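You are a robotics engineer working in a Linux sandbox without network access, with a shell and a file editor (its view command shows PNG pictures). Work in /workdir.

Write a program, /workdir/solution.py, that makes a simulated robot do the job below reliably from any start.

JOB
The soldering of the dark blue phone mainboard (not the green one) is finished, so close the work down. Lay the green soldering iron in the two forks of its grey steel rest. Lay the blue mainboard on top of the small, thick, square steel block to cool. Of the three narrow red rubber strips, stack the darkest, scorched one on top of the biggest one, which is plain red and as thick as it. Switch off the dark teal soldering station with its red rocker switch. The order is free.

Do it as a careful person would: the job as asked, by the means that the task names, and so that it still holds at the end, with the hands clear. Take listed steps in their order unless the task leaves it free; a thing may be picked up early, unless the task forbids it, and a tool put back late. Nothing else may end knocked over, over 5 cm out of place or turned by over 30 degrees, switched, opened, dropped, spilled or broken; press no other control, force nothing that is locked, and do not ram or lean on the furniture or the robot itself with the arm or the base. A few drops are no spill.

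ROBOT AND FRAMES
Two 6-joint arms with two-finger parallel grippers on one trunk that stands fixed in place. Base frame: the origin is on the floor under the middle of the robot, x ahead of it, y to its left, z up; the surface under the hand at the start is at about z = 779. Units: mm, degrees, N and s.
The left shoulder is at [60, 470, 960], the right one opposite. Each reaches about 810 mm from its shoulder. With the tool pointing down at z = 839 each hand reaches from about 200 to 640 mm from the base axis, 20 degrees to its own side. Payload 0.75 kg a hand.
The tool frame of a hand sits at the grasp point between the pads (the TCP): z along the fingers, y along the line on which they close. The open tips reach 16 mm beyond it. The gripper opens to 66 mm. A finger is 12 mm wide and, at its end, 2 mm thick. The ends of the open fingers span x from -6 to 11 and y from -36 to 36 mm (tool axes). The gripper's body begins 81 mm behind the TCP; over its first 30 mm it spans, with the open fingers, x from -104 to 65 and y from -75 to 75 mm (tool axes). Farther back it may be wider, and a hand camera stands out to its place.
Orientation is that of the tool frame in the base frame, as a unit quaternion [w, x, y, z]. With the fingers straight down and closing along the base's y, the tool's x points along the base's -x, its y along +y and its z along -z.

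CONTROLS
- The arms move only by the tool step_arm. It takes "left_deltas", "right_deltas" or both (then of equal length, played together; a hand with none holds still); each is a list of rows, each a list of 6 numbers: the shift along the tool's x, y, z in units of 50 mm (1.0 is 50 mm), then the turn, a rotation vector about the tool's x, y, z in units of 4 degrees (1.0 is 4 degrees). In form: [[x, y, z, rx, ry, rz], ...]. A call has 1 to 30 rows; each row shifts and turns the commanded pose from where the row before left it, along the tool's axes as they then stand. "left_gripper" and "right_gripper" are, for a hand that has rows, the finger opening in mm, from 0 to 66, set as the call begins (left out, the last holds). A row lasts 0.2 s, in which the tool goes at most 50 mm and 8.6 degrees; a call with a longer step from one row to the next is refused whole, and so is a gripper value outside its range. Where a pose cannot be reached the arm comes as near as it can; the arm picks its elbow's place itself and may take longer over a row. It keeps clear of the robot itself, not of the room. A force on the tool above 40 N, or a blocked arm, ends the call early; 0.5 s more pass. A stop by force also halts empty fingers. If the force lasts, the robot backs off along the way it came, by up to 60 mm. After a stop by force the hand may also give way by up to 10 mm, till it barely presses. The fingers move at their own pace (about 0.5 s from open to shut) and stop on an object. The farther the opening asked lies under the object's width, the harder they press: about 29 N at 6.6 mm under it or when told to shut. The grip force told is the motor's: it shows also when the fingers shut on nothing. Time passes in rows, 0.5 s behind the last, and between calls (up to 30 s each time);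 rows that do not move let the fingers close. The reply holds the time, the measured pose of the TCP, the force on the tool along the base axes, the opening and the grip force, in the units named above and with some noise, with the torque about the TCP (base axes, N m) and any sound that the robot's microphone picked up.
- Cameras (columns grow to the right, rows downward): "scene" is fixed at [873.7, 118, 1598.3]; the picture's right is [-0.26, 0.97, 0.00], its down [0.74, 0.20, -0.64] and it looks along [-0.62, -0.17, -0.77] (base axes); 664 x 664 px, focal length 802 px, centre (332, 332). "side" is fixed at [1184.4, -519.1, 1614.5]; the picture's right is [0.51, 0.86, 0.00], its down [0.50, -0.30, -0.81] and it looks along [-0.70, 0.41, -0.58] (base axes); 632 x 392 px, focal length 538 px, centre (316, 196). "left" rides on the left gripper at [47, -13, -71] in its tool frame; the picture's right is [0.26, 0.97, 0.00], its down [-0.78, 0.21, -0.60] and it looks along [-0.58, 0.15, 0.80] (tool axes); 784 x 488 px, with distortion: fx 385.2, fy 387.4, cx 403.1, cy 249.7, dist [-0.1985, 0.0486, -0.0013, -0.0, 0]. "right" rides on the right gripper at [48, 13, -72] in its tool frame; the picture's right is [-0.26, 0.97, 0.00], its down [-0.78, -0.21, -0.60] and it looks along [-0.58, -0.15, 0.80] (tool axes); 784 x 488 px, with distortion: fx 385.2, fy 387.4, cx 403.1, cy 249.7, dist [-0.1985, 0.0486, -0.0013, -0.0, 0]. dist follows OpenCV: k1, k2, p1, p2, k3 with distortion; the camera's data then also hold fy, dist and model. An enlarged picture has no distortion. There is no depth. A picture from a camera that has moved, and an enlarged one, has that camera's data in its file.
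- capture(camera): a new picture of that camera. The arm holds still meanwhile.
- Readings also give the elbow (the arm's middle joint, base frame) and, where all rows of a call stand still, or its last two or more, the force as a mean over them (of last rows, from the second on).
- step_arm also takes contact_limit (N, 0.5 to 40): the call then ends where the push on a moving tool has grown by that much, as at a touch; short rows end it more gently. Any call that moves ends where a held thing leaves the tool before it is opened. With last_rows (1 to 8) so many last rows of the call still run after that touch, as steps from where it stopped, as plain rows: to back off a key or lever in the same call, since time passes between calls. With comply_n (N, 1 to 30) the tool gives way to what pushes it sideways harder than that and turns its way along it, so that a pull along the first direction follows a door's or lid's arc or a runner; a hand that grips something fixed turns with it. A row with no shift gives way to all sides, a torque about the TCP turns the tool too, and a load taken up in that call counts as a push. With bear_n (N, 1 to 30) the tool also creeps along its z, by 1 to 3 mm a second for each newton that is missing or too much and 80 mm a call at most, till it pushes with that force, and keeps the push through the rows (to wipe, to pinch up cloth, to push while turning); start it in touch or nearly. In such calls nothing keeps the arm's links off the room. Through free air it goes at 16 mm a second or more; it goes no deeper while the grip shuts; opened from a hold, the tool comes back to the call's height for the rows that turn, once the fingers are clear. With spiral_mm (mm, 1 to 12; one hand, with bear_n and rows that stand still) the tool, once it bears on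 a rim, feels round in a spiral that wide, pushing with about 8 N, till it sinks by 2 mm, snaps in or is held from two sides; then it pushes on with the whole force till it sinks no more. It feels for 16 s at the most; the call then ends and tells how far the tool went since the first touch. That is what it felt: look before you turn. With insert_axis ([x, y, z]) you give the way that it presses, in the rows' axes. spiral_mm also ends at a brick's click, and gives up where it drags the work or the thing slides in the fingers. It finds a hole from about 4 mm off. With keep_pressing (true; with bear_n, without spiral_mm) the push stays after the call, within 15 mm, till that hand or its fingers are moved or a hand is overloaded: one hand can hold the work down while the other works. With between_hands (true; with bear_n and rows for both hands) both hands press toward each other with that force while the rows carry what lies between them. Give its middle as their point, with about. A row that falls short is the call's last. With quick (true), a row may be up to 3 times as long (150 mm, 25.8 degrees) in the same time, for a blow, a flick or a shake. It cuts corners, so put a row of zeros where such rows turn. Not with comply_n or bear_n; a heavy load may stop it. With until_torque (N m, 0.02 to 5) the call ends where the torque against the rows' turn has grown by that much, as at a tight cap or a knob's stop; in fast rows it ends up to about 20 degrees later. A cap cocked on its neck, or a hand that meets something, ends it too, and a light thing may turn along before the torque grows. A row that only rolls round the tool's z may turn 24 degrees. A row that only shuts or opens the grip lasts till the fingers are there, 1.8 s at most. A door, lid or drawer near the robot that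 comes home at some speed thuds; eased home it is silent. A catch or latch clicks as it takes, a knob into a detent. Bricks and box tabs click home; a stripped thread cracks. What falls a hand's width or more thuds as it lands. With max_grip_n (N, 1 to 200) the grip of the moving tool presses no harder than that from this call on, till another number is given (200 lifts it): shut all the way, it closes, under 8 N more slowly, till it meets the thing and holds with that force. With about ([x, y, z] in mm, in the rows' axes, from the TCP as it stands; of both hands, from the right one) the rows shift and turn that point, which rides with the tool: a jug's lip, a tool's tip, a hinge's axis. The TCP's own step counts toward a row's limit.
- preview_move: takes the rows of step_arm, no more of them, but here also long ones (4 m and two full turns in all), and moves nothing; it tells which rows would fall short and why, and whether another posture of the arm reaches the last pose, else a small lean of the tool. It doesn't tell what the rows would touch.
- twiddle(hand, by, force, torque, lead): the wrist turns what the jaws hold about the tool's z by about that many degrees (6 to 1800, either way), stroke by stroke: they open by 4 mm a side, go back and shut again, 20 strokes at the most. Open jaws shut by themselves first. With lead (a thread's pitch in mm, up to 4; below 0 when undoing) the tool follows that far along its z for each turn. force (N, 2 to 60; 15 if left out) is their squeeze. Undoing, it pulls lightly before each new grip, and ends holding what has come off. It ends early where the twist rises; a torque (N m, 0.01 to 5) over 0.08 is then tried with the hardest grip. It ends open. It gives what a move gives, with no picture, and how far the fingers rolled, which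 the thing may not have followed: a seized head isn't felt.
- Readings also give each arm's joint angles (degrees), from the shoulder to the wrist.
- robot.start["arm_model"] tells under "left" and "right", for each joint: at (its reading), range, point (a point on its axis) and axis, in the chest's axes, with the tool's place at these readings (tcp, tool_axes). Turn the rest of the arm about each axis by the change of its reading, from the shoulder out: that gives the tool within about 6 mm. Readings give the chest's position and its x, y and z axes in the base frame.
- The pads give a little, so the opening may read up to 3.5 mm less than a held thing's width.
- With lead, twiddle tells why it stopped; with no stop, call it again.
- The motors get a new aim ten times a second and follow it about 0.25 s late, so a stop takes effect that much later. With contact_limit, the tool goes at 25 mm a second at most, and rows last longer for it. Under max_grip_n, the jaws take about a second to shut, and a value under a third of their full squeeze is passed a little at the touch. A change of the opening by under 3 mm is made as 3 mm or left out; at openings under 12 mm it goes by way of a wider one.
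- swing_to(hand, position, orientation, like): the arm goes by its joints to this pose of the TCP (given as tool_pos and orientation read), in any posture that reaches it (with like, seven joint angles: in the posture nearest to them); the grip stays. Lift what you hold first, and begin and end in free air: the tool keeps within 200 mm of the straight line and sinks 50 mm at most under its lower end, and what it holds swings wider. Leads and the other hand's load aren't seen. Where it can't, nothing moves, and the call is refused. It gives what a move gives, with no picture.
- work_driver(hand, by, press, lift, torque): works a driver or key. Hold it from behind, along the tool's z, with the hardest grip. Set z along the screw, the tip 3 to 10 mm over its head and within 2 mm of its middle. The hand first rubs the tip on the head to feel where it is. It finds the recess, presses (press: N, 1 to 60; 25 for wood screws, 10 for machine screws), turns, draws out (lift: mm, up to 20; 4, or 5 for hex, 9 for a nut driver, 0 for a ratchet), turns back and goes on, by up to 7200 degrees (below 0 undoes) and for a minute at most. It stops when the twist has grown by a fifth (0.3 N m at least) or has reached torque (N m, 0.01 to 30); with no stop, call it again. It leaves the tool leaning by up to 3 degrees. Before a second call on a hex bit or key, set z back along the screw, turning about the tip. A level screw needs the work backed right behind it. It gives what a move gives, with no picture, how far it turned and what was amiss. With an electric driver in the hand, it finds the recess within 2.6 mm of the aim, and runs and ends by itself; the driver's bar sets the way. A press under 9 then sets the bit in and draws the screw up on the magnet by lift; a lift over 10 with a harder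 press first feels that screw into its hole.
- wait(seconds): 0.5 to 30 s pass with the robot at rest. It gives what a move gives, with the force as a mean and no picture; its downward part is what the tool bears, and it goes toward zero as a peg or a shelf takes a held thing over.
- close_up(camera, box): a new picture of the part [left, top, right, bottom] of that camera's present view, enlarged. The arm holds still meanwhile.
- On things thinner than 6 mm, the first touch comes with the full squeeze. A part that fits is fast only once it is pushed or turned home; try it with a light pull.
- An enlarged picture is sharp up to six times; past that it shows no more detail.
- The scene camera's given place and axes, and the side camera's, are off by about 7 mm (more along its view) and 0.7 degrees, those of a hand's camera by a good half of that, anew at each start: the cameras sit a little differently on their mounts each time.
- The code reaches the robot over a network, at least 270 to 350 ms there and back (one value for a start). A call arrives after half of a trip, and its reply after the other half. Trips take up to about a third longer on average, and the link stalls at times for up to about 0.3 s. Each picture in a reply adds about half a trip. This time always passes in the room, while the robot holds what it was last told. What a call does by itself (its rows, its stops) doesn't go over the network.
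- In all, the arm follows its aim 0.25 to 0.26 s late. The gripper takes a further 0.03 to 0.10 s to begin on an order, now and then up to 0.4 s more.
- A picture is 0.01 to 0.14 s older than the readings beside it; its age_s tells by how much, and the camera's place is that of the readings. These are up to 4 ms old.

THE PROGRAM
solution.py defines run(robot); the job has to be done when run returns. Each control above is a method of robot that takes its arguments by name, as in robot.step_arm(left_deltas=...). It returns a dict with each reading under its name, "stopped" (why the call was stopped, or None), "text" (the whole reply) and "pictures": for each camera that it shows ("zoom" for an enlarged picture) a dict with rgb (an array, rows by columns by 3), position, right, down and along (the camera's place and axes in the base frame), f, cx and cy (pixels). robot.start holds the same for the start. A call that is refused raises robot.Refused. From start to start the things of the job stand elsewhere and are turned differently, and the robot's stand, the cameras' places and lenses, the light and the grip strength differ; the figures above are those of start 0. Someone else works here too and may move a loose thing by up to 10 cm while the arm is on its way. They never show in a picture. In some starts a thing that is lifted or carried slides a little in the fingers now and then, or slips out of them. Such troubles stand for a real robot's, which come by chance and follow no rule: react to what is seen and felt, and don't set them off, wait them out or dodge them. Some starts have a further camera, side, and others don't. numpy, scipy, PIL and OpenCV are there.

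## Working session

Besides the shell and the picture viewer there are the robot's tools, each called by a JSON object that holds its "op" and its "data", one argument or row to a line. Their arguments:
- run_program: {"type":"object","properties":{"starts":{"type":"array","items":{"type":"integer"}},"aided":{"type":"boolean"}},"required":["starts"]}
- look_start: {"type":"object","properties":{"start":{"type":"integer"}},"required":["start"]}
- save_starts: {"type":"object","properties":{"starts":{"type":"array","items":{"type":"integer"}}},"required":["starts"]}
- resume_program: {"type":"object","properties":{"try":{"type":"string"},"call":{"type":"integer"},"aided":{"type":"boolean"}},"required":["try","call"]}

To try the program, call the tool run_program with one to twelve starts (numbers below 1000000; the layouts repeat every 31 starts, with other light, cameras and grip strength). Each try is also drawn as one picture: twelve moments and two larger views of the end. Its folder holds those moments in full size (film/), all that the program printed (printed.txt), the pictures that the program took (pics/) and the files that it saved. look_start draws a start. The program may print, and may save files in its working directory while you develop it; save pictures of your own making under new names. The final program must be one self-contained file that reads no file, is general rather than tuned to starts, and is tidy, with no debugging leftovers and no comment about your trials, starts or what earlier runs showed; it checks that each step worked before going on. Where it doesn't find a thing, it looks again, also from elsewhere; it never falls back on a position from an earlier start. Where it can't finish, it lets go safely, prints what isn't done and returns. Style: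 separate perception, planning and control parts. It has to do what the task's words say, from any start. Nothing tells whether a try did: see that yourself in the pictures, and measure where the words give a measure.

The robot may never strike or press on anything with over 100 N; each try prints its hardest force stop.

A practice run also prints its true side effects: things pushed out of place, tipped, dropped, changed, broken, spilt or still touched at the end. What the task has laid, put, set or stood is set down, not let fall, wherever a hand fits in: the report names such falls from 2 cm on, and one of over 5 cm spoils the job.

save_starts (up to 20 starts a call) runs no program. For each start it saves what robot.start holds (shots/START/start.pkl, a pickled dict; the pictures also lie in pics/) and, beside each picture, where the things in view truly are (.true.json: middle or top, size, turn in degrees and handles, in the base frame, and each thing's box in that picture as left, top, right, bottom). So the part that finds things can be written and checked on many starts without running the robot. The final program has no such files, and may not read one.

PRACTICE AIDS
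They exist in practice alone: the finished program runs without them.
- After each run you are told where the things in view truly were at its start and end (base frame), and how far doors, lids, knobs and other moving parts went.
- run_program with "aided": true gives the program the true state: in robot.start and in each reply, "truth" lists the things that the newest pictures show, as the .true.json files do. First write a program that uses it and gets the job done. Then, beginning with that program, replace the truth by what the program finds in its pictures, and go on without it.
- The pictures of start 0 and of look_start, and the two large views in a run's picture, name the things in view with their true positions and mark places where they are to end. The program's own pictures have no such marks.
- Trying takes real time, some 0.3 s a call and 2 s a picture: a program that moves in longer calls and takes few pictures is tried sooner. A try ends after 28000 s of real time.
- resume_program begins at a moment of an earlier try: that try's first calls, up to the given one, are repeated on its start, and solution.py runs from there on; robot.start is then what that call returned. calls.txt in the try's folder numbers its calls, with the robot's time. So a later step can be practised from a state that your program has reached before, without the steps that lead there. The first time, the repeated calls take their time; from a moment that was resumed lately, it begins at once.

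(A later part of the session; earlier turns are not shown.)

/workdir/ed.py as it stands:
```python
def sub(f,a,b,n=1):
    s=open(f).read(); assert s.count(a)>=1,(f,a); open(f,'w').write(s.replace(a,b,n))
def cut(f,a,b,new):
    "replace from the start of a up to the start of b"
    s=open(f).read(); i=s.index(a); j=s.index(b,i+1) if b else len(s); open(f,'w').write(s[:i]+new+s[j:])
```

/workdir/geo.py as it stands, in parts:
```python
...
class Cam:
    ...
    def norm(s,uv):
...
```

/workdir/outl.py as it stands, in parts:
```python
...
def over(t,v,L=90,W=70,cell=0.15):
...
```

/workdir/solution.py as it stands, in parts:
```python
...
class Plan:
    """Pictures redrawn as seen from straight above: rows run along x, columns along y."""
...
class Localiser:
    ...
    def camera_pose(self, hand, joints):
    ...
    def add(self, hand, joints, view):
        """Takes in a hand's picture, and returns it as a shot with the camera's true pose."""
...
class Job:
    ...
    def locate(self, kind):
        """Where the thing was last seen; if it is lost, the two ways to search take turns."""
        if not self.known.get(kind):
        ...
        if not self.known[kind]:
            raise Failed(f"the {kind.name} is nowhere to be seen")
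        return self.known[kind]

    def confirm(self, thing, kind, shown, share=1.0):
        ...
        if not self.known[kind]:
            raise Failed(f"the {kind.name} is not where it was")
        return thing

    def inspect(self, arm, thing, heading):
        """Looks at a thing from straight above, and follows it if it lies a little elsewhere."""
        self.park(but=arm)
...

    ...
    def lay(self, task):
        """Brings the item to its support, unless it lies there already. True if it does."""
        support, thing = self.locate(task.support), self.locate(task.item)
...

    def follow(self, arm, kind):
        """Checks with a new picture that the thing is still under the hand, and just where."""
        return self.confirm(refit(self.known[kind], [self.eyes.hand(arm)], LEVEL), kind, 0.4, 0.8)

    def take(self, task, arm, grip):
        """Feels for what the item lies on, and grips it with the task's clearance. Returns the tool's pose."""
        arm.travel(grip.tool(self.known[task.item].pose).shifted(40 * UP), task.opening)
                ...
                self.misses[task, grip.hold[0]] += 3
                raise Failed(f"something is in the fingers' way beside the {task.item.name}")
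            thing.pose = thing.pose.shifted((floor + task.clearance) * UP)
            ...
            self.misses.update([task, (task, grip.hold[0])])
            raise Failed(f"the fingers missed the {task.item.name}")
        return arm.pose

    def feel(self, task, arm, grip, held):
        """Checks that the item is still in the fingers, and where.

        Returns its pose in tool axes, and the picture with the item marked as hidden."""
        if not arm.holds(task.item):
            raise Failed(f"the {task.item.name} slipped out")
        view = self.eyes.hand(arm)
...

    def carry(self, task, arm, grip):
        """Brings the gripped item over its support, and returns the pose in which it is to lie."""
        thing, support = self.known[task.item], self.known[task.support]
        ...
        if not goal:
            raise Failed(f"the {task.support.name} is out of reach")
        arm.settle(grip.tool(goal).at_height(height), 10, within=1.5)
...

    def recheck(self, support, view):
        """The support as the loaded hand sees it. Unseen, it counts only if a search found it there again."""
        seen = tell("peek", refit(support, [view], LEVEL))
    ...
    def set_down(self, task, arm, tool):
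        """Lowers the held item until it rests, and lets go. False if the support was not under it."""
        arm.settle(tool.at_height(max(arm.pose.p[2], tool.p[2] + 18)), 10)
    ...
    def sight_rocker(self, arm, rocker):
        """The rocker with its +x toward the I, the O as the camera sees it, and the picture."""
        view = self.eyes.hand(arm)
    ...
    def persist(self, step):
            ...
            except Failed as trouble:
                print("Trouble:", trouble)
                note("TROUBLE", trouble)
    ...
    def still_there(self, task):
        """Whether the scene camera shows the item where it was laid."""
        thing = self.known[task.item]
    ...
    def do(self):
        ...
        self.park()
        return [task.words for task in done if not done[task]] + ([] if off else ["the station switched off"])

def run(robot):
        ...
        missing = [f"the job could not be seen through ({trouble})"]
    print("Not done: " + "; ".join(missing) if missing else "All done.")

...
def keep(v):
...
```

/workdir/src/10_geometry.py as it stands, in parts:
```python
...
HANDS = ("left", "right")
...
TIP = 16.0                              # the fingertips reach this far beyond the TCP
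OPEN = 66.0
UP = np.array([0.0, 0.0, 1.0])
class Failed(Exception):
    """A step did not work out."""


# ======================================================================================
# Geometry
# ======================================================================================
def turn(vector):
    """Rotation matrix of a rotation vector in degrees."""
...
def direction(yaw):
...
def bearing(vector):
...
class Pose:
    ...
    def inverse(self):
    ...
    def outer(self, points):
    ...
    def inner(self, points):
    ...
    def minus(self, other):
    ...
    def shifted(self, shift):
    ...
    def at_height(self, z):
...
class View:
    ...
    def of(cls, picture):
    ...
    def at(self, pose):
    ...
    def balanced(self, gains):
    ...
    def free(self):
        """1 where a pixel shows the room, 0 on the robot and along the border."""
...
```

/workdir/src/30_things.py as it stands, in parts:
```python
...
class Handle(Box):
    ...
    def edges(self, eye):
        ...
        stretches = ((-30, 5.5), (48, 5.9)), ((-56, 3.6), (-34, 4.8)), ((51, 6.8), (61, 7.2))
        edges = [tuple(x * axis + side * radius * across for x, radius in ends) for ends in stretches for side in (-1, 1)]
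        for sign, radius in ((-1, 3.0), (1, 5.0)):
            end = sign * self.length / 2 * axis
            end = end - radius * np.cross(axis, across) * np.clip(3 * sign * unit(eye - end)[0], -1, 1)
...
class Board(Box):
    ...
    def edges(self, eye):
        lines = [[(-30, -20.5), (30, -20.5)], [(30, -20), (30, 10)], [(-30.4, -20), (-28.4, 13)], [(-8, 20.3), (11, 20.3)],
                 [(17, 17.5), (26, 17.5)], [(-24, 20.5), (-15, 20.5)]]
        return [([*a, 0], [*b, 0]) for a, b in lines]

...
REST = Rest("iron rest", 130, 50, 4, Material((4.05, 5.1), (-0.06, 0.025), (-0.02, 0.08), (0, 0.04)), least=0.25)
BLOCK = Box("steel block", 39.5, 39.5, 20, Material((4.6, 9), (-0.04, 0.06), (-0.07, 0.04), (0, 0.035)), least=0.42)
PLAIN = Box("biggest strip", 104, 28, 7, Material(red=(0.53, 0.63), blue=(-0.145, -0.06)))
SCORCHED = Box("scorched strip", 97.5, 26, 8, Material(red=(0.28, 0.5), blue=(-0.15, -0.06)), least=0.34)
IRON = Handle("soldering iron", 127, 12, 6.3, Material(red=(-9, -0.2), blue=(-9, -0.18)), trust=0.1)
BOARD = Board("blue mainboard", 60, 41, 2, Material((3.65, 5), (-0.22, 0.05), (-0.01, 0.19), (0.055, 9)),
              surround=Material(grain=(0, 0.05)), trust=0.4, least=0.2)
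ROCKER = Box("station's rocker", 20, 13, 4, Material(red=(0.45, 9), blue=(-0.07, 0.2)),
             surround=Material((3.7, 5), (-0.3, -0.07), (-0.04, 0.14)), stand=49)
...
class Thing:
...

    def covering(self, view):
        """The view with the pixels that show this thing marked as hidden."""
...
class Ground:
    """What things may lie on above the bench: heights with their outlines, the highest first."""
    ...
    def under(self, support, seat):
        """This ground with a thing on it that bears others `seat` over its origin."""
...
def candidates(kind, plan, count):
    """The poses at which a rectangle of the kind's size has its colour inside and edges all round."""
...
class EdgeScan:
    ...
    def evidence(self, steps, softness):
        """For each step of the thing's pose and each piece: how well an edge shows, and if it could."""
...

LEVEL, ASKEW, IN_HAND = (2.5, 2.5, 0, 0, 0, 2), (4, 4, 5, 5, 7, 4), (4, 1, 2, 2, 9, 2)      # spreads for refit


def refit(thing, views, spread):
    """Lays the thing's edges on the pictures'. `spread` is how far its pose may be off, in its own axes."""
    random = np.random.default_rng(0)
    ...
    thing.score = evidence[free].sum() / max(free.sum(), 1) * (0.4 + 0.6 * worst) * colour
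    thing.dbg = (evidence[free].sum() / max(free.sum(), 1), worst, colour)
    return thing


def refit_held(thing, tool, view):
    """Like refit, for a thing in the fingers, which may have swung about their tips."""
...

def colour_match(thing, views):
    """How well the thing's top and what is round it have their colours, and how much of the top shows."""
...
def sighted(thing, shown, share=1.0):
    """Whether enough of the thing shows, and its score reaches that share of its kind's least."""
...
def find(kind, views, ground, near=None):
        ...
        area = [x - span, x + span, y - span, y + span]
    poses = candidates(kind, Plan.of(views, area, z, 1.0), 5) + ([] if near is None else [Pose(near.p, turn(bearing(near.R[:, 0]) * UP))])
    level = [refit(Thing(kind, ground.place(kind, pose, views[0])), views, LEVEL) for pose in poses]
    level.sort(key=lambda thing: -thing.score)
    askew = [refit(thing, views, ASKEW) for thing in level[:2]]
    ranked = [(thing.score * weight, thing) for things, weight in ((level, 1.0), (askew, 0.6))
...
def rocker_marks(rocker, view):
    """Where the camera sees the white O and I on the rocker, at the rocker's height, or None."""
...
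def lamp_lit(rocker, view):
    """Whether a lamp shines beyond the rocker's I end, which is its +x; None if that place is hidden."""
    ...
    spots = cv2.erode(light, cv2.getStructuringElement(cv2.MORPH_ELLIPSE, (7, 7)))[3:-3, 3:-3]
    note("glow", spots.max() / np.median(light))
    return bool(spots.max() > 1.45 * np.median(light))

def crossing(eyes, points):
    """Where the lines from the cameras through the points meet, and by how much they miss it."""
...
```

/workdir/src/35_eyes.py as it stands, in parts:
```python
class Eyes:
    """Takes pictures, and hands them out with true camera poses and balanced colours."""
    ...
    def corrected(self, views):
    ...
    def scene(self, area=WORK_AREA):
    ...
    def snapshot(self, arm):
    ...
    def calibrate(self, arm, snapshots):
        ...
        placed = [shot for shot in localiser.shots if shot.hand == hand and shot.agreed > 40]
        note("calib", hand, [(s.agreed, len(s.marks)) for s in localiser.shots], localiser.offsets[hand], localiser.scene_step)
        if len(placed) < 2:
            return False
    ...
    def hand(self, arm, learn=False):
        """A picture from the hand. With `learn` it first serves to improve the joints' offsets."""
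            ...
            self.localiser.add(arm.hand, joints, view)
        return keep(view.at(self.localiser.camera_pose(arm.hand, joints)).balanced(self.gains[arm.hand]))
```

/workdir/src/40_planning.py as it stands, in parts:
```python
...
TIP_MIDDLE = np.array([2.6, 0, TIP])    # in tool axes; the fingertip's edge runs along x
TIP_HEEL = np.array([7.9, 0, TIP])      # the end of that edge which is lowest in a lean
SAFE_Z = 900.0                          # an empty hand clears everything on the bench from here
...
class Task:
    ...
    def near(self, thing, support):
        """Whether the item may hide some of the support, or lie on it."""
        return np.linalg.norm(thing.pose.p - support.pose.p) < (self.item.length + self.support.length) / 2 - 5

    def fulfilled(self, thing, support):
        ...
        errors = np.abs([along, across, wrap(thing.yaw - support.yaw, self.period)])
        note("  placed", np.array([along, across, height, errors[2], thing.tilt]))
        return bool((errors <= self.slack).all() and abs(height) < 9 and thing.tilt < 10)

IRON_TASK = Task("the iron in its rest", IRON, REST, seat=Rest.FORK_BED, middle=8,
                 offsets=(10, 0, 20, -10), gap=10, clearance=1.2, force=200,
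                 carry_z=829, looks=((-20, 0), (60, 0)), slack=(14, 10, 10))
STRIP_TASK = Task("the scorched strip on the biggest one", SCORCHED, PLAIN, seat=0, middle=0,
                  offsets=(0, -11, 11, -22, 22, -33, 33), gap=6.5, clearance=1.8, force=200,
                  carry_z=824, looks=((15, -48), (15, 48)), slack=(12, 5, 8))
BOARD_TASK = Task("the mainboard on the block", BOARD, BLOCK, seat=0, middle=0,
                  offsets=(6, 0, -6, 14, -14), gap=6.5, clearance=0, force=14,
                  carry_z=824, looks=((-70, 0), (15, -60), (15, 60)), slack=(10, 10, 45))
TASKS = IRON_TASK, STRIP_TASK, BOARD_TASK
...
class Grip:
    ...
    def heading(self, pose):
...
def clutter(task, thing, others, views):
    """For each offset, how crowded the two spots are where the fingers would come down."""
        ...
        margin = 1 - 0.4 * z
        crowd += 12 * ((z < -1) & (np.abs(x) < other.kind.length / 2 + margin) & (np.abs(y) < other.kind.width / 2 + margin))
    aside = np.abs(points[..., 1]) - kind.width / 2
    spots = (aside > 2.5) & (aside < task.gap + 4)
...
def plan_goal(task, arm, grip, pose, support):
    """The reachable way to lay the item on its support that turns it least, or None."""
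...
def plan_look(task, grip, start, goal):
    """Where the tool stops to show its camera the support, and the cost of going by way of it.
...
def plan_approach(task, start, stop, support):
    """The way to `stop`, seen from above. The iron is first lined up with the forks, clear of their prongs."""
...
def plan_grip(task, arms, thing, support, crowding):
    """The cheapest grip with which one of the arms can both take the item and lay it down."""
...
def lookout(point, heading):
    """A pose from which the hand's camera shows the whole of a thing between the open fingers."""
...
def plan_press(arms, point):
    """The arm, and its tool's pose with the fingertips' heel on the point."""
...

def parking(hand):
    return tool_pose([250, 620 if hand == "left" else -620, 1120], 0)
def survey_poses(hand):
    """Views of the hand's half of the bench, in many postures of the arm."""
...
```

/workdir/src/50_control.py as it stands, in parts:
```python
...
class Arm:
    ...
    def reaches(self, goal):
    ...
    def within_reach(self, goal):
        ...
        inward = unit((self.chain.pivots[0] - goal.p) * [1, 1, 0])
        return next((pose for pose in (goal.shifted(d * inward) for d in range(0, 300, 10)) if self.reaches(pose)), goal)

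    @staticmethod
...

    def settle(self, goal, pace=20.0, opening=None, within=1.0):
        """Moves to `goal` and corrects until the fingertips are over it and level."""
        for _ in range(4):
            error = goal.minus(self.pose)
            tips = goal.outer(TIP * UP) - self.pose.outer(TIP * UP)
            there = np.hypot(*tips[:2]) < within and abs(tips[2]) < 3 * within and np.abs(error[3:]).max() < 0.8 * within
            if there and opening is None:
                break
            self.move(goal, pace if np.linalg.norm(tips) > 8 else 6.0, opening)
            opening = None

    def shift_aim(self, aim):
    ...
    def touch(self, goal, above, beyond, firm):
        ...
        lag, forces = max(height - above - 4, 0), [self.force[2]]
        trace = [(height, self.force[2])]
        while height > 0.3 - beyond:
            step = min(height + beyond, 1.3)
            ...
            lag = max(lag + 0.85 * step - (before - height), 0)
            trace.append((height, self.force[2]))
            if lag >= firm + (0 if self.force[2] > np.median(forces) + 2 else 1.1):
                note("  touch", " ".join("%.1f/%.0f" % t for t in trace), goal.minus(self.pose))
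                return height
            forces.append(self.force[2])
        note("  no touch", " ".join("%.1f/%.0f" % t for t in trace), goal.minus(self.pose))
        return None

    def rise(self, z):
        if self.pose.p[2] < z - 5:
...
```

```bash
cd /workdir && cp -r src src_016 && cat > e1.py <<'E'
from ed import *
f='src/30_things.py'
sub(f,'''    thing.dbg = (evidence[free].sum() / max(free.sum(), 1), worst, colour)
''','')
cut(f,'def refit_held','def colour_match','''def best_refit(kind, poses, view, spread):
    """The best of the refits from several poses. The first is the likeliest, so the others count less."""
    fits = [refit(Thing(kind, pose), [view], spread) for pose in poses]
    return fits[np.argmax([fit.score * (0.72 if n else 1) for n, fit in enumerate(fits)])]


def refit_held(thing, tool, view):
    """Like refit, for a thing in the fingers, which may have swung about their tips."""
    tips = tool.outer(TIP * UP)
    swings = [turn(angle * tool.R[:, 1]) for angle in (0, -13, 13, -26, 26)]
    poses = [Pose(tips + swing @ (thing.pose.p - tips), swing @ thing.pose.R) for swing in swings]
    return best_refit(thing.kind, poses, view, IN_HAND)


def refit_pushed(thing, view):
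    """Like refit, for a thing that may have been pushed along its length."""
    poses = [thing.pose.shifted(shift * thing.pose.R[:, 0]) for shift in sorted(range(-48, 49, 8), key=abs)]
    return best_refit(thing.kind, poses, view, LEVEL)


''')
sub(f,'''    note("glow", spots.max() / np.median(light))
''','')
sub(f,'''        edges = [tuple(x * axis + side * radius * across for x, radius in ends) for ends in stretches for side in (-1, 1)]
''','''        edges = [tuple(x * axis + side * radius * across for x, radius in ends)
                 for ends in stretches for side in (-1, 1)]
''')
sub(f,'''        lines = [[(-30, -20.5), (30, -20.5)], [(30, -20), (30, 10)], [(-30.4, -20), (-28.4, 13)], [(-8, 20.3), (11, 20.3)],
                 [(17, 17.5), (26, 17.5)], [(-24, 20.5), (-15, 20.5)]]
''','''        lines = [[(-30, -20.5), (30, -20.5)], [(30, -20), (30, 10)], [(-30.4, -20), (-28.4, 13)],
                 [(-8, 20.3), (11, 20.3)], [(17, 17.5), (26, 17.5)], [(-24, 20.5), (-15, 20.5)]]
''')
sub(f,'''    poses = candidates(kind, Plan.of(views, area, z, 1.0), 5) + ([] if near is None else [Pose(near.p, turn(bearing(near.R[:, 0]) * UP))])
''','''    poses = candidates(kind, Plan.of(views, area, z, 1.0), 5)
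    if near is not None:
        poses.append(Pose(near.p, turn(bearing(near.R[:, 0]) * UP)))
''')
sub(f,'''    def covering(self, view):''','''    def distance(self, other):
        return float(np.linalg.norm((self.pose.p - other.pose.p)[:2]))

    def covering(self, view):''')
sub(f,'''LEVEL, ASKEW, IN_HAND = (2.5, 2.5, 0, 0, 0, 2), (4, 4, 5, 5, 7, 4), (4, 1, 2, 2, 9, 2)      # spreads for refit
''','''# How far a thing's pose may be off: shifts along and turns about its own axes.
LEVEL = (2.5, 2.5, 0, 0, 0, 2)
ASKEW = (4, 4, 5, 5, 7, 4)
IN_HAND = (4, 1, 2, 2, 9, 2)
''')
sub(f,'''    """Lays the thing's edges on the pictures'. `spread` is how far its pose may be off, in its own axes."""''','''    """The thing, moved within about `spread` so that its edges fall on those in the pictures, and scored."""''')

f='src/35_eyes.py'
sub(f,'''        note("calib", hand, [(s.agreed, len(s.marks)) for s in localiser.shots], localiser.offsets[hand], localiser.scene_step)
''','')
sub(f,'return keep(view.at(self.localiser.camera_pose(arm.hand, joints)).balanced(self.gains[arm.hand]))','return view.at(self.localiser.camera_pose(arm.hand, joints)).balanced(self.gains[arm.hand])')

f='src/40_planning.py'
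sub(f,'''        note("  placed", np.array([along, across, height, errors[2], thing.tilt]))
''','')
sub(f,'looks=((15, -48), (15, 48))','looks=((0, -48), (0, 48))')
sub(f,'return np.linalg.norm(thing.pose.p - support.pose.p) < (self','return thing.distance(support) < (self')
sub(f,'''        crowd += 12 * ((z < -1) & (np.abs(x) < other.kind.length / 2 + margin) & (np.abs(y) < other.kind.width / 2 + margin))
''','''        within = (np.abs(x) < other.kind.length / 2 + margin) & (np.abs(y) < other.kind.width / 2 + margin)
        crowd += 12 * (within & (z < -1))
''')

f='src/50_control.py'
sub(f,'''        trace = [(height, self.force[2])]
''','')
sub(f,'''            trace.append((height, self.force[2]))
''','')
sub(f,'''                note("  touch", " ".join("%.1f/%.0f" % t for t in trace), goal.minus(self.pose))
''','')
sub(f,'''        note("  no touch", " ".join("%.1f/%.0f" % t for t in trace), goal.minus(self.pose))
''','')
sub(f,'''        return next((pose for pose in (goal.shifted(d * inward) for d in range(0, 300, 10)) if self.reaches(pose)), goal)
''','''        return next(filter(self.reaches, (goal.shifted(way * inward) for way in range(0, 300, 10))), goal)
''')
sub(f,'''            error = goal.minus(self.pose)
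            tips = goal.outer(TIP * UP) - self.pose.outer(TIP * UP)
            there = np.hypot(*tips[:2]) < within and abs(tips[2]) < 3 * within and np.abs(error[3:]).max() < 0.8 * within
            if there and opening is None:
                break
            self.move(goal, pace if np.linalg.norm(tips) > 8 else 6.0, opening)
            opening = None
''','''            twist = np.abs(goal.minus(self.pose)[3:]).max()
            tips = goal.outer(TIP * UP) - self.pose.outer(TIP * UP)
            if max(np.hypot(*tips[:2]), abs(tips[2]) / 3, twist / 0.8) < within:
                break
            self.move(goal, pace if np.linalg.norm(tips) > 8 else 6.0)
''')
sub(f,'def settle(self, goal, pace=20.0, opening=None, within=1.0):','def settle(self, goal, pace=20.0, within=1.0):')
E
python3 e1.py && grep -n "settle(" src/*.py
cat > src/60_job.py <<'E'


# ======================================================================================
# The job
# ======================================================================================

class Job:
    ATTEMPTS = 8
    SWITCH_WORDS = "the station switched off"

    def __init__(self, robot):
        self.robot = robot
        self.arms = {hand: Arm(robot, hand) for hand in HANDS}
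        self.eyes = self.ground = None
        self.ready = []                 # the arms whose cameras are calibrated
        self.known = {}                 # where each kind of thing was last seen
        self.searches = Counter()
        self.misses = Counter()         # grips that failed, by task and by task and offset
        self.doubted = {}               # supports that the loaded hand did not see
        self.done = dict.fromkeys([task.words for task in TASKS] + [self.SWITCH_WORDS], False)

    # ----- getting about and looking

    @staticmethod
    def parked(arm):
        return np.linalg.norm(arm.pose.p - parking(arm.hand).p) < 80

    def park(self, but=None):
        for arm in self.arms.values():
            if arm is not but and not self.parked(arm):
                arm.travel(parking(arm.hand), OPEN)

    def withdraw(self):
        """Lets go and lifts the hands clear; a hand that is stopped on the way tries once more."""
        for arm, _ in product(self.arms.values(), range(2)):
            if arm.pose.p[2] < SAFE_Z - 5:
                with suppress(Failed):
                    arm.back_off()

    def calibrate(self, arm):
        self.park(but=arm)
        snapshots = []
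        for pose in survey_poses(arm.hand):
            arm.travel(pose, OPEN)
            snapshots.append(self.eyes.snapshot(arm))
            if len(snapshots) >= 4 and self.eyes.calibrate(arm, snapshots):
                return True
        return False

    def prepare(self):
        """Calibrates the cameras and looks the bench over. True if both hands are fit for work."""
        self.park()
        self.eyes = Eyes(self.robot, self.arms)
        self.ready = [arm for arm in self.arms.values() if self.calibrate(arm)]
        views = self.eyes.corrected(self.eyes.first)
        self.ground = Ground.of(views)
        for kind in (REST, IRON, PLAIN, SCORCHED, BLOCK, BOARD, ROCKER):
            self.known[kind] = self.find(kind, views)
        return len(self.ready) == len(HANDS)

    def find(self, kind, views, near=None):
        ground = self.ground
        for task in TASKS:
            if task.item is kind and self.known.get(task.support):
                ground = ground.under(self.known[task.support], task.seat)
        return find(kind, views, ground, near)

    def search_from_afar(self, kind):
        self.park()
        return self.find(kind, self.eyes.scene())

    def search_by_hand(self, kind):
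        for arm in sorted(self.ready, key=self.parked):
            self.park(but=arm)
            for pose in survey_poses(arm.hand):
                arm.travel(pose, OPEN)
                thing = self.find(kind, [self.eyes.hand(arm)])
                if thing:
                    return thing
        return None

    def locate(self, kind):
        """Where the thing was last seen; if it is lost, the two ways to search take turns."""
        if not self.known.get(kind):
            ways = [self.search_from_afar, self.search_by_hand][::-1 if self.searches[kind] % 2 else 1]
            self.searches[kind] += 1
            self.known[kind] = ways[0](kind) or ways[1](kind)
        if not self.known[kind]:
            raise Failed(f"the {kind.name} is nowhere to be seen")
        return self.known[kind]

    def lost(self, kind):
        """Forgets where the thing was, and returns the failure to raise."""
        self.known[kind] = None
        return Failed(f"the {kind.name} is not where it was")

    def inspect(self, arm, thing, heading):
        """Looks at a thing from straight above, and follows it if it lies a little elsewhere."""
        self.park(but=arm)
        for _ in range(3):
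            arm.travel(lookout(thing.pose.p, heading), OPEN)
            view = self.eyes.hand(arm, learn=True)
            before, thing = thing, self.find(thing.kind, [view], thing.pose)
            if thing is None:
                raise self.lost(before.kind)
            self.known[thing.kind] = thing
            if thing.distance(before) < 25:
                break
        return thing, view

    def follow(self, arm, kind):
        """Checks with a new picture that the thing is still under the hand, and just where."""
        thing = refit(self.known[kind], [self.eyes.hand(arm)], LEVEL)
        if not sighted(thing, 0.4, 0.8):
            raise self.lost(kind)
        self.known[kind] = thing
        return thing

    # ----- laying one thing on another

    def choose_grip(self, task, arms, views):
        thing, support = self.known[task.item], self.known[task.support]
        others = [other for other in self.known.values() if other and other is not thing]
        misses = [self.misses[task, offset] for offset in task.offsets]
        return plan_grip(task, arms, thing, support, np.add(clutter(task, thing, others, views), misses))

    def lay(self, task):
        """Brings the item to its support, unless it lies there already. True if it does."""
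        support, thing = self.locate(task.support), self.locate(task.item)
        grip = self.choose_grip(task, self.ready, [])
        arm = self.arms[grip.hand]
        if not task.near(thing, support):
            self.inspect(arm, support, grip.heading(plan_goal(task, arm, grip, thing.pose, support)))
        thing, view = self.inspect(arm, thing, grip.heading(thing.pose))
        if self.lies_well(task, thing, view):
            return True
        grip = self.choose_grip(task, [arm], [view])
        origin = self.take(task, arm, grip)
        try:
            goal = self.carry(task, arm, grip)
        except TROUBLES:
            if arm.holds(task.item):
                self.set_down(task, arm, origin)
            else:
                self.known[task.item] = None
            raise
        self.known[task.item] = None
        if not self.set_down(task, arm, grip.tool(goal)):
            self.known[task.support] = None
        return self.lies_well(task, *self.inspect(arm, Thing(task.item, goal), grip.heading(goal)))

    def lies_well(self, task, thing, view):
        """Whether the item lies on its support. What shows of the support round the item counts too."""
        support = self.locate(task.support)
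        if task.near(thing, support):
            seen = refit_pushed(support, thing.covering(view))
            if sighted(seen, 0.1) and seen.distance(support) > 8:
                support = self.known[task.support] = seen
        return task.fulfilled(thing, support)

    def take(self, task, arm, grip):
        """Feels for what the item lies on, and grips it with the task's clearance. Returns the tool's pose."""
        arm.travel(grip.tool(self.known[task.item].pose).shifted(40 * UP), task.opening)
        arm.settle(grip.tool(self.follow(arm, task.item).pose).shifted(26 * UP))
        thing, support = self.follow(arm, task.item), self.known[task.support]
        stacked = thing.pose.p[2] - task.item.depth > support.pose.p[2] - 1 and task.near(thing, support)
        floor = arm.touch(grip.tool(thing.pose), 8, 2 * self.misses[task] + (0 if stacked else 7), firm=1.0)
        if floor is not None:
            if floor > 6:
                self.misses[task, grip.hold[0]] += 3
                raise Failed(f"something is in the fingers' way beside the {task.item.name}")
            thing.pose = thing.pose.shifted((floor + task.clearance) * UP)
            if task.clearance:
                tool = grip.tool(thing.pose)
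                arm.move(tool.shifted(16 * UP), 6)
                arm.touch(tool, 4, 0, firm=2.5)
        self.follow(arm, task.item)
        arm.grip(0, task.force)
        if not arm.holds(task.item):
            self.misses.update([task, (task, grip.hold[0])])
            raise Failed(f"the fingers missed the {task.item.name}")
        return arm.pose

    def feel(self, task, arm, grip, held):
        """Checks that the item is still in the fingers, and where.

        Returns its pose in tool axes, and the picture with the item marked as hidden."""
        if not arm.holds(task.item):
            raise Failed(f"the {task.item.name} slipped out")
        view = self.eyes.hand(arm)
        thing = refit_held(Thing(task.item, arm.pose @ held), arm.pose, view)
        if sighted(thing, 0.4):
            held = arm.pose.inverse() @ thing.pose
            grip.hold[:2] = held.inner(TIP_MIDDLE)[:2]
        return held, Thing(task.item, arm.pose @ held).covering(view)

    def carry(self, task, arm, grip):
        """Brings the gripped item over its support, and returns the pose in which it is to lie."""
        thing, support = self.known[task.item], self.known[task.support]
        held = arm.pose.inverse() @ thing.pose
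        arm.move(arm.pose.shifted(max(task.carry_z - thing.lowest, 15) * UP), 8)
        held, _ = self.feel(task, arm, grip, held)
        height = arm.pose.p[2] + task.carry_z - Thing(task.item, arm.pose @ held).lowest
        arm.rise(height)
        goal = plan_goal(task, arm, grip, thing.pose, support)
        if goal:
            stop, _ = plan_look(task, grip, arm.pose, goal)
            for pose in plan_approach(task, arm.pose, stop, support):
                arm.move(arm.within_reach(pose.at_height(height)), 14)
            held, view = self.feel(task, arm, grip, held)
            goal = plan_goal(task, arm, grip, goal, self.recheck(support, view))
        if not goal:
            raise Failed(f"the {task.support.name} is out of reach")
        arm.settle(grip.tool(goal).at_height(height), 10, within=1.5)
        self.feel(task, arm, grip, held)
        return goal

    def recheck(self, support, view):
        """The support as the loaded hand sees it. Unseen, it counts only if a search found it there again."""
        seen = refit_pushed(support, view)
        if sighted(seen, 0.08) and seen.distance(support) < 8:
            self.known[support.kind] = seen
            return seen
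        doubted = self.doubted.get(support.kind)
        if doubted and doubted.distance(support) < 6:
            return support
        self.doubted[support.kind] = support
        raise self.lost(support.kind)

    @staticmethod
    def set_down(task, arm, tool):
        """Lowers the held item until it rests, and lets go. False if the support was not under it."""
        arm.settle(tool.at_height(max(arm.pose.p[2], tool.p[2] + 18)), 10)
        met = arm.touch(tool, 6, 8, firm=1.4)
        if met is not None:
            arm.ease()
        arm.grip(task.opening)
        arm.move(arm.pose.shifted(40 * UP), 8)
        return met is not None and met > -5

    # ----- the switch

    def sight_rocker(self, arm, rocker):
        """The rocker with its +x toward the I, the O as the camera sees it, and the picture."""
        view = self.eyes.hand(arm)
        marks = rocker_marks(rocker, view)
        if marks is None:
            raise self.lost(ROCKER)
        axis = rocker.pose.R[:, 0] * np.sign(rocker.pose.R[:, 0] @ (marks[1] - marks[0]))
        return Thing(ROCKER, Pose(marks.mean(0), turn(bearing(axis) * UP))), marks[0], view

    def switch_off(self):
        """Presses the rocker's O end, placed from two pictures. True if the station's lamps are dark afterward."""
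        rocker = self.locate(ROCKER)
        arm, tool = plan_press(self.ready, rocker.pose.p)
        watch = watch_pose(tool)
        self.park(but=arm)
        arm.travel(watch, OPEN)
        rocker, first, far = self.sight_rocker(arm, rocker)
        tool = tool.shifted(first - tool.outer(TIP_HEEL))
        arm.move(tool.shifted(24 * UP), 12, opening=0)
        rocker, second, near = self.sight_rocker(arm, rocker)
        ring, miss = crossing([far.pose.p, near.pose.p], [first, second])
        if miss > 2.5 or abs(ring[2] - first[2]) > 12:
            raise self.lost(ROCKER)
        arm.press(tool.shifted(ring - 3.5 * rocker.pose.R[:, 0] - tool.outer(TIP_HEEL)))
        arm.move(arm.within_reach(watch), 15, OPEN)
        rocker, _, view = self.sight_rocker(arm, rocker)
        return lamp_lit(rocker, view) is False

    # ----- all of it

    def persist(self, step, *arguments, attempts=ATTEMPTS):
        """Repeats a step until it tells that it has worked."""
        for _ in range(attempts):
            try:
                if step(*arguments):
                    return True
            except TROUBLES as trouble:
                print("Trouble:", trouble)
                self.withdraw()
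        return False

    def still_there(self, task):
        """Whether the scene camera shows the item where it was laid."""
        thing = self.known[task.item]
        x, y, _ = thing.pose.p
        views = self.eyes.scene([x - 60, x + 60, y - 60, y + 60])
        return bool(views) and sighted(refit(thing, views, LEVEL), 0.6)

    def do(self):
        self.persist(self.prepare, attempts=2)
        if not self.ready:
            raise Failed("neither hand's camera could be calibrated")
        self.done[IRON_TASK.words] = self.persist(self.lay, IRON_TASK)
        self.done[self.SWITCH_WORDS] = self.persist(self.switch_off)
        for task in (STRIP_TASK, BOARD_TASK):
            self.done[task.words] = self.persist(self.lay, task)
        self.park()
        for task in [task for task in TASKS if not (self.done[task.words] and self.still_there(task))]:
            self.done[task.words] = self.persist(self.lay, task)
        self.park()


def run(robot):
    job = Job(robot)
    try:
        job.do()
    except (*TROUBLES, robot.Refused) as trouble:
        print("Stopped:", trouble)
        job.withdraw()
    missing = [words for words, done in job.done.items() if not done]
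    print("Not done: " + "; ".join(missing) if missing else "All done.")
E
cat > e2.py <<'E'
from ed import *
sub('src/10_geometry.py','''    """A step did not work out."""
''','''    """A step did not work out."""


TROUBLES = (Failed, ValueError, cv2.error)      # the last two: pictures on which a fit breaks down
''')
sub('src/40_planning.py','''def parking(hand):''','''def watch_pose(tool):
    """Above and beside the pressing pose, where the open fingers hide neither rocker nor lamps."""
    ahead = direction(bearing(-tool.R[:, 0]))
    aside = np.cross(UP, ahead)
    return tool.shifted(60 * UP - 25 * ahead - 48 * aside * np.sign(aside[0]))


def parking(hand):''')
sub('src/50_control.py','''    def rise(self, z):''','''    def press(self, tool):
        """Pushes down at the tool's pose until something clicks or resists, and lifts off again."""
        self.settle(tool.shifted(18 * UP))
        self.move(tool.shifted(4 * UP), 4)
        limit = self.force[2] + 14
        for _ in range(8):
            if "click" in self.push_down(3) or self.force[2] > limit:
                break
        self.move(tool.shifted(25 * UP), 6)

    def rise(self, z):''')
E
python3 e2.py
cat > src/99_log.py <<'E'


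import pickle as _pickle, traceback as _tb, sys as _sys
np.set_printoptions(linewidth=200, suppress=True, precision=1)
_NOTES = open("notes.txt", "w")
_LOG = []
def note(*a):
    print(len(_LOG) - 1, *a, file=_NOTES, flush=True)
_VIEWS = {}; _THINGS = []
def tell(tag, t):
    if t is None: note(" ", tag, None); return t
    _THINGS.append((len(_LOG) - 1, tag, t.kind.name, t.pose.p, t.pose.R, t.score))
    note(" ", tag, t.kind.name, t.pose.p, "yaw %.0f tilt %.0f score %.2f shown %.2f" % (t.yaw, t.tilt, t.score, t.shown)); return t
def _after(owner, name, hook):
    old = globals()[name] if owner is None else getattr(owner, name)
    def new(*a, **k):
        r = old(*a, **k); hook(_sys._getframe(1).f_code.co_name, r, *a); return r
    if owner is None: globals()[name] = new
    else: setattr(owner, name, new)
def _keep(c, v, *a): _VIEWS[len(_LOG) - 1] = (v.pose.p, v.pose.R, np.packbits(v.hidden), v.rgb.reshape(-1, 3).mean(0))
_after(Eyes, "hand", _keep)
_after(Eyes, "calibrate", lambda c, r, e, arm, s: note("calib", arm.hand, r, [(s.agreed, len(s.marks)) for s in e.localiser.shots], e.localiser.offsets[arm.hand], e.localiser.scene_step))
_after(Job, "find", lambda c, r, *a: tell({"prepare": "first", "inspect": "confirm"}.get(c, "search"), r))
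_after(None, "refit", lambda c, r, *a: c in ("follow", "still_there") and tell({"follow": "follow"}.get(c, "final"), r))
_after(None, "refit_held", lambda c, r, *a: tell("held", r))
_after(None, "refit_pushed", lambda c, r, *a: tell("peek" if c == "recheck" else "under", r))
_after(None, "plan_grip", lambda c, r, *a: note("  grip", r, np.array(a[4])))
_after(None, "lamp_lit", lambda c, r, *a: note("  lit", r))
_after(None, "crossing", lambda c, r, *a: note("  ring", *r))
_after(Task, "fulfilled", lambda c, r, s, t, u: note("  placed", r, u.pose.inner(t.pose.outer([s.middle, 0, 0])), round(t.yaw - u.yaw), round(t.tilt)))
_after(Arm, "touch", lambda c, r, arm, goal, *a: note("  touch", r and round(r, 1), goal.minus(arm.pose), arm.force[2]))
_after(Arm, "grip", lambda c, r, arm, o, *a: o == 0 and note("  shut", arm.opening, arm.squeeze))
_print = print
def print(*a, **k):
    if not k: note(*["TROUBLE" if x == "Trouble:" else x for x in a])
    _print(*a, **k)
class _Tap:
    def __init__(s, r):
        s._r = r; s.start = r.start; s.Refused = r.Refused; s.truth = r.start.get("truth"); s.last = r.start
        _LOG.append(("start", {}, r.start))
    def __getattr__(s, n):
        def f(**k):
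            r = getattr(s._r, n)(**k); _LOG.append((n, k, r)); s.last = r
            if r.get("truth"): s.truth = r["truth"]
            if r.get("stopped") or "out of reach" in r["text"]: note("STOP", r.get("stopped"), [l for l in r["text"].split("\n") if "reach" in l])
            return r
        return f
_run = run
def run(robot):
    try:
        _run(_Tap(robot))
    except Exception:
        note(_tb.format_exc()); raise
    finally:
        for n, k, r in _LOG:
            for p in r.get("pictures", {}).values():
                p["rgb"] = cv2.imencode(".png", np.ascontiguousarray(p["rgb"]))[1]
        _pickle.dump(_LOG, open("log.pkl", "wb")); _pickle.dump((_VIEWS, _THINGS), open("seen.pkl", "wb"))
E
cat src/[1-6]*.py > final.py; grep -n -E "note\(|tell\(|keep\(|dbg" final.py; awk 'length>120{print FILENAME": "FNR": "length}' final.py; python3 -m pyflakes final.py 2>&1 | head; wc final.py
cat src/[1-6]*.py exp2.py src/99* > solution.py; python3 -m py_compile solution.py; df -h /workdir | tail -1
```

```text
src/50_control.py:105:    def settle(self, goal, pace=20.0, within=1.0):
src/60_job.py:145:        arm.settle(tool.shifted(26 * UP))
src/60_job.py:198:        arm.settle(grip.tool(goal).at_height(height), 10, within=1.5)
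src/60_job.py:214:        arm.settle(tool.at_height(max(arm.pose.p[2], tool.p[2] + 18)), 10)
src/60_job.py:253:        arm.settle(tool.shifted(18 * UP))
python3.13: No module named pyflakes
 1659  9217 79603 final.py
/dev/vda        252G  5.2G   76G   7% /
```

```bash
cd /workdir && cat > e3.py <<'E'
from ed import *
sub('src/60_job.py','''        self.park()
        self.eyes = Eyes(self.robot, self.arms)
        self.ready = [arm for arm in self.arms.values() if self.calibrate(arm)]
''','''        self.ready = []
        self.park()
        self.eyes = Eyes(self.robot, self.arms)
        ready = [arm for arm in self.arms.values() if self.calibrate(arm)]
''')
sub('src/60_job.py','''        return len(self.ready) == len(HANDS)
''','''        self.ready = ready
        return len(ready) == len(HANDS)
''')
cut('exp2.py','_SH =','def carry','''_SH = [{REST: (0, 25), PLAIN: (35, 0)}, {REST: (0, -22), PLAIN: (-24, 0)}, {REST: (0, -40), PLAIN: (13, 0)}]
''')
E
python3 e3.py; cat src/[1-6]*.py exp2.py src/99* > solution.py; python3 -m py_compile solution.py
```

```text
(no output)
```

{"op": "run_program", "data": {
  "starts": [3,10,8],
  "aided": true
}}

```text
start 3: the program ran to its end; ended at 503 s after 311 calls; force stops 0; side effects: none; picture: runs/017_start3/film.png
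truly, at the start (base frame, mm): soldering iron middle [321.0, 3.0, 795.0], turned -101.0 degrees; iron rest top [347.0, -155.0, 804.0], turned -90.0 degrees; blue phone mainboard middle [324.0, 135.0, 790.0], turned -90.0 degrees; steel bench block middle [331.0, 217.0, 793.0], turned -90.0 degrees; scorched rubber block middle [361.0, 125.0, 792.0], turned -90.0 degrees; long rubber block middle [417.0, 225.0, 787.0], turned 0.0 degrees; soldering station switch middle [606.0, -118.0, 830.0], turned to 12.0 degrees (shut -12.0, open 12.0); white supply lead middle [401.0, 380.0, 844.0]; tan supply lead middle [415.0, 378.0, 845.0]; beige supply lead middle [409.0, 388.0, 840.0]; red supply lead middle [388.0, 390.0, 832.0]; charging board middle [353.0, 264.0, 781.0], turned -28.0 degrees; loudspeaker module middle [396.0, 296.0, 785.0], turned -28.0 degrees; iron rest middle [347.0, -155.0, 800.0], turned 0.0 degrees; copper heat spreader middle [388.0, 307.0, 780.0], turned -12.0 degrees; wide rubber offcut middle [390.0, -54.0, 785.0], turned 0.0 degrees
truly, at the end (base frame, mm): soldering iron middle [346.0, -138.0, 811.0], turned -90.0 degrees; iron rest top [347.0, -155.0, 804.0], turned -90.0 degrees; blue phone mainboard middle [332.0, 217.0, 805.0], turned -90.0 degrees; steel bench block middle [331.0, 217.0, 793.0], turned -90.0 degrees; scorched rubber block middle [417.0, 226.0, 794.0], turned 177.0 degrees; long rubber block middle [418.0, 224.0, 787.0], turned 0.0 degrees; soldering station switch middle [606.0, -118.0, 830.0], turned to -12.0 degrees (shut -12.0, open 12.0); heating plate switch middle [357.0, -582.0, 827.0], turned to -12.0 degrees (shut -12.0, open 12.0); heating plate dial middle [355.0, -515.0, 836.0], turned to 0.0 degrees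 (shut 0.0, open 240.0); green antenna board middle [287.0, 486.0, 782.0], turned -60.0 degrees; cut piece of backlight plate middle [312.0, 470.0, 780.0], turned -24.0 degrees; sponge middle [375.0, 770.0, 792.0]; earbud case lid middle [368.0, 416.0, 823.0], turned to -0.0 degrees (shut 0.0, open 105.0); motors drawer middle [127.0, -851.0, 844.0], slid to 0.0 (shut 0.0, open 110.0); screen heating plate middle [450.0, -540.0, 806.0], turned -90.0 degrees; earbud charging case middle [368.0, 416.0, 808.0], turned -112.0 degrees
truly, parts that move: soldering station switch turns from -12 (shut) to 12 (open) degrees: 12 at the start, -12 to 12 on the way, -12 at the end; tweezers arm turns from 0 (shut) to 5 (open) degrees: -0 at the start, -0 to -0 on the way, -0 at the end; curing box lid turns from 0 (shut) to 100 (open) degrees: -0 at the start, -0 to -0 on the way, -0 at the end; heating plate switch turns from -12 (shut) to 12 (open) degrees: -12 at the start, -12 to -12 on the way, -12 at the end; heating plate dial turns from 0 (shut) to 240 (open) degrees: 0 at the start, 0 to 0 on the way, 0 at the end; charger switch turns from -12 (shut) to 12 (open) degrees: -12 at the start, -12 to -12 on the way, -12 at the end; motors drawer slides from 0 (shut) to 110 (open) mm: 0 at the start, 0 to 0 on the way, 0 at the end; earbud case lid turns from 0 (shut) to 105 (open) degrees: -0 at the start, -0 to -0 on the way, -0 at the end
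Trouble: the iron rest is not where it was
Trouble: the biggest strip is not where it was
All done.

start 10: the program ran to its end; ended at 485 s after 298 calls; force stops 0; side effects: none; picture: runs/017_start10/film.png
truly, at the start (base frame, mm): soldering iron middle [271.0, -47.0, 795.0], turned -101.0 degrees; iron rest top [297.0, -205.0, 804.0], turned -90.0 degrees; blue phone mainboard middle [274.0, 85.0, 790.0], turned -90.0 degrees; steel bench block middle [281.0, 167.0, 793.0], turned -90.0 degrees; scorched rubber block middle [311.0, 75.0, 792.0], turned -90.0 degrees; long rubber block middle [367.0, 175.0, 787.0], turned 0.0 degrees; soldering station switch middle [556.0, -168.0, 830.0], turned to 12.0 degrees (shut -12.0, open 12.0); curing box lid middle [384.0, -271.0, 815.0], turned to -0.0 degrees (shut 0.0, open 100.0); iron rest middle [297.0, -205.0, 800.0], turned 0.0 degrees; wide rubber offcut middle [340.0, -104.0, 785.0], turned 0.0 degrees; flat file middle [362.0, -102.0, 789.0], turned -83.0 degrees; black key flex middle [391.0, -100.0, 783.0], turned -94.0 degrees; paper warranty label middle [416.0, -174.0, 784.0], its own corners [[397.0, -162.0, 784.0], [418.0, -196.0, 782.0], [435.0, -185.0, 783.0], [415.0, -151.0, 784.0]], 100% lying open; spare part pack middle [431.0, -155.0, 782.0], turned 0.0 degrees; tweezers arm middle [361.0, -27.0, 793.0], turned to -0.0 degrees (shut 0.0, open 5.0); connector bracket middle [411.0, -84.0, 784.0], turned -98.0 degrees
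truly, at the end (base frame, mm): soldering iron middle [298.0, -185.0, 811.0], turned -91.0 degrees; iron rest top [297.0, -205.0, 804.0], turned -90.0 degrees; blue phone mainboard middle [282.0, 165.0, 805.0], turned -90.0 degrees; steel bench block middle [281.0, 167.0, 793.0], turned -90.0 degrees; scorched rubber block middle [367.0, 173.0, 794.0], turned 177.0 degrees; long rubber block middle [368.0, 175.0, 787.0], turned 0.0 degrees; soldering station switch middle [556.0, -168.0, 830.0], turned to -12.0 degrees (shut -12.0, open 12.0); charger switch middle [490.0, 525.0, 987.0], turned to -12.0 degrees (shut -12.0, open 12.0); heating plate dial middle [305.0, -565.0, 836.0], turned to 0.0 degrees (shut 0.0, open 240.0); heating plate switch middle [308.0, -632.0, 827.0], turned to -12.0 degrees (shut -12.0, open 12.0); lid middle [310.0, 890.0, 923.0], turned -90.0 degrees; sponge middle [325.0, 720.0, 792.0]; screen heating plate middle [400.0, -590.0, 806.0], turned -90.0 degrees; green antenna board middle [237.0, 437.0, 782.0], turned -60.0 degrees; cut piece of backlight plate middle [262.0, 420.0, 780.0], turned -24.0 degrees; earbud case lid middle [318.0, 366.0, 823.0], turned to -0.0 degrees (shut 0.0, open 105.0)
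truly, parts that move: soldering station switch turns from -12 (shut) to 12 (open) degrees: 12 at the start, -12 to 12 on the way, -12 at the end; curing box lid turns from 0 (shut) to 100 (open) degrees: -0 at the start, -0 to -0 on the way, -0 at the end; tweezers arm turns from 0 (shut) to 5 (open) degrees: -0 at the start, -0 to -0 on the way, -0 at the end; charger switch turns from -12 (shut) to 12 (open) degrees: -12 at the start, -12 to -12 on the way, -12 at the end; heating plate dial turns from 0 (shut) to 240 (open) degrees: 0 at the start, 0 to 0 on the way, 0 at the end; heating plate switch turns from -12 (shut) to 12 (open) degrees: -12 at the start, -12 to -12 on the way, -12 at the end; ultrasonic cleaner button slides from 0 (shut) to 2 (open) mm: -0 at the start, -0 to -0 on the way, -0 at the end; earbud case lid turns from 0 (shut) to 105 (open) degrees: -0 at the start, -0 to -0 on the way, -0 at the end
Trouble: the biggest strip is not where it was
All done.

start 8: the program ran to its end; ended at 492 s after 313 calls; force stops 0; side effects: none; picture: runs/017_start8/film.png
truly, at the start (base frame, mm): soldering iron middle [271.0, 3.0, 795.0], turned -101.0 degrees; iron rest top [297.0, -155.0, 804.0], turned -90.0 degrees; blue phone mainboard middle [274.0, 135.0, 790.0], turned -90.0 degrees; steel bench block middle [281.0, 217.0, 793.0], turned -90.0 degrees; scorched rubber block middle [311.0, 125.0, 792.0], turned -90.0 degrees; long rubber block middle [367.0, 225.0, 787.0], turned 0.0 degrees; soldering station switch middle [556.0, -118.0, 830.0], turned to 12.0 degrees (shut -12.0, open 12.0); red soldering pad middle [322.0, 70.0, 785.0], turned -92.0 degrees; earpiece speaker middle [407.0, 106.0, 789.0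], turned -66.0 degrees; silicone work mat middle [364.0, 84.0, 784.0], turned -92.0 degrees; key flex strip middle [358.0, 53.0, 788.0], turned -42.0 degrees; white ear tip middle [432.0, 152.0, 789.0], turned -87.0 degrees; earbud cell middle [425.0, 154.0, 785.0], turned -101.0 degrees; taped sensor middle [425.0, 142.0, 785.0], turned -94.0 degrees; plastic pry stick middle [427.0, 93.0, 790.0], turned -28.0 degrees; tweezers arm middle [361.0, 23.0, 793.0], turned to -0.0 degrees (shut 0.0, open 5.0)
truly, at the end (base frame, mm): soldering iron middle [294.0, -137.0, 811.0], turned -89.0 degrees; iron rest top [297.0, -155.0, 804.0], turned -90.0 degrees; blue phone mainboard middle [281.0, 217.0, 805.0], turned -90.0 degrees; steel bench block middle [281.0, 216.0, 793.0], turned -90.0 degrees; scorched rubber block middle [366.0, 224.0, 794.0], turned 177.0 degrees; long rubber block middle [368.0, 224.0, 787.0], turned 0.0 degrees; soldering station switch middle [556.0, -118.0, 830.0], turned to -12.0 degrees (shut -12.0, open 12.0); heating plate switch middle [307.0, -582.0, 827.0], turned to -12.0 degrees (shut -12.0, open 12.0); heating plate dial middle [305.0, -515.0, 836.0], turned to 0.0 degrees (shut 0.0, open 240.0); screen heating plate middle [400.0, -540.0, 806.0], turned -90.0 degrees; green antenna board middle [237.0, 486.0, 782.0], turned -60.0 degrees; sponge middle [325.0, 770.0, 792.0]; earbud case lid middle [318.0, 416.0, 823.0], turned to -0.0 degrees (shut 0.0, open 105.0); cut piece of backlight plate middle [262.0, 470.0, 780.0], turned -24.0 degrees; red supply lead middle [338.0, 390.0, 832.0]; white supply lead middle [351.0, 380.0, 844.0]
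truly, parts that move: soldering station switch turns from -12 (shut) to 12 (open) degrees: 12 at the start, -12 to 12 on the way, -12 at the end; tweezers arm turns from 0 (shut) to 5 (open) degrees: -0 at the start, -0 to -0 on the way, -0 at the end; curing box lid turns from 0 (shut) to 100 (open) degrees: -0 at the start, -0 to -0 on the way, -0 at the end; heating plate switch turns from -12 (shut) to 12 (open) degrees: -12 at the start, -12 to -12 on the way, -12 at the end; heating plate dial turns from 0 (shut) to 240 (open) degrees: 0 at the start, 0 to 0 on the way, 0 at the end; earbud case lid turns from 0 (shut) to 105 (open) degrees: -0 at the start, -0 to -0 on the way, -0 at the end; curing box button slides from 0 (shut) to 2 (open) mm: -0 at the start, -0 to -0 on the way, -0 at the end; middle mat lid turns from 0 (shut) to 130 (open) degrees: -0 at the start, -0 to -0 on the way, -0 at the end
Trouble: the iron rest is not where it was
Trouble: the biggest strip is not where it was
All done.
```

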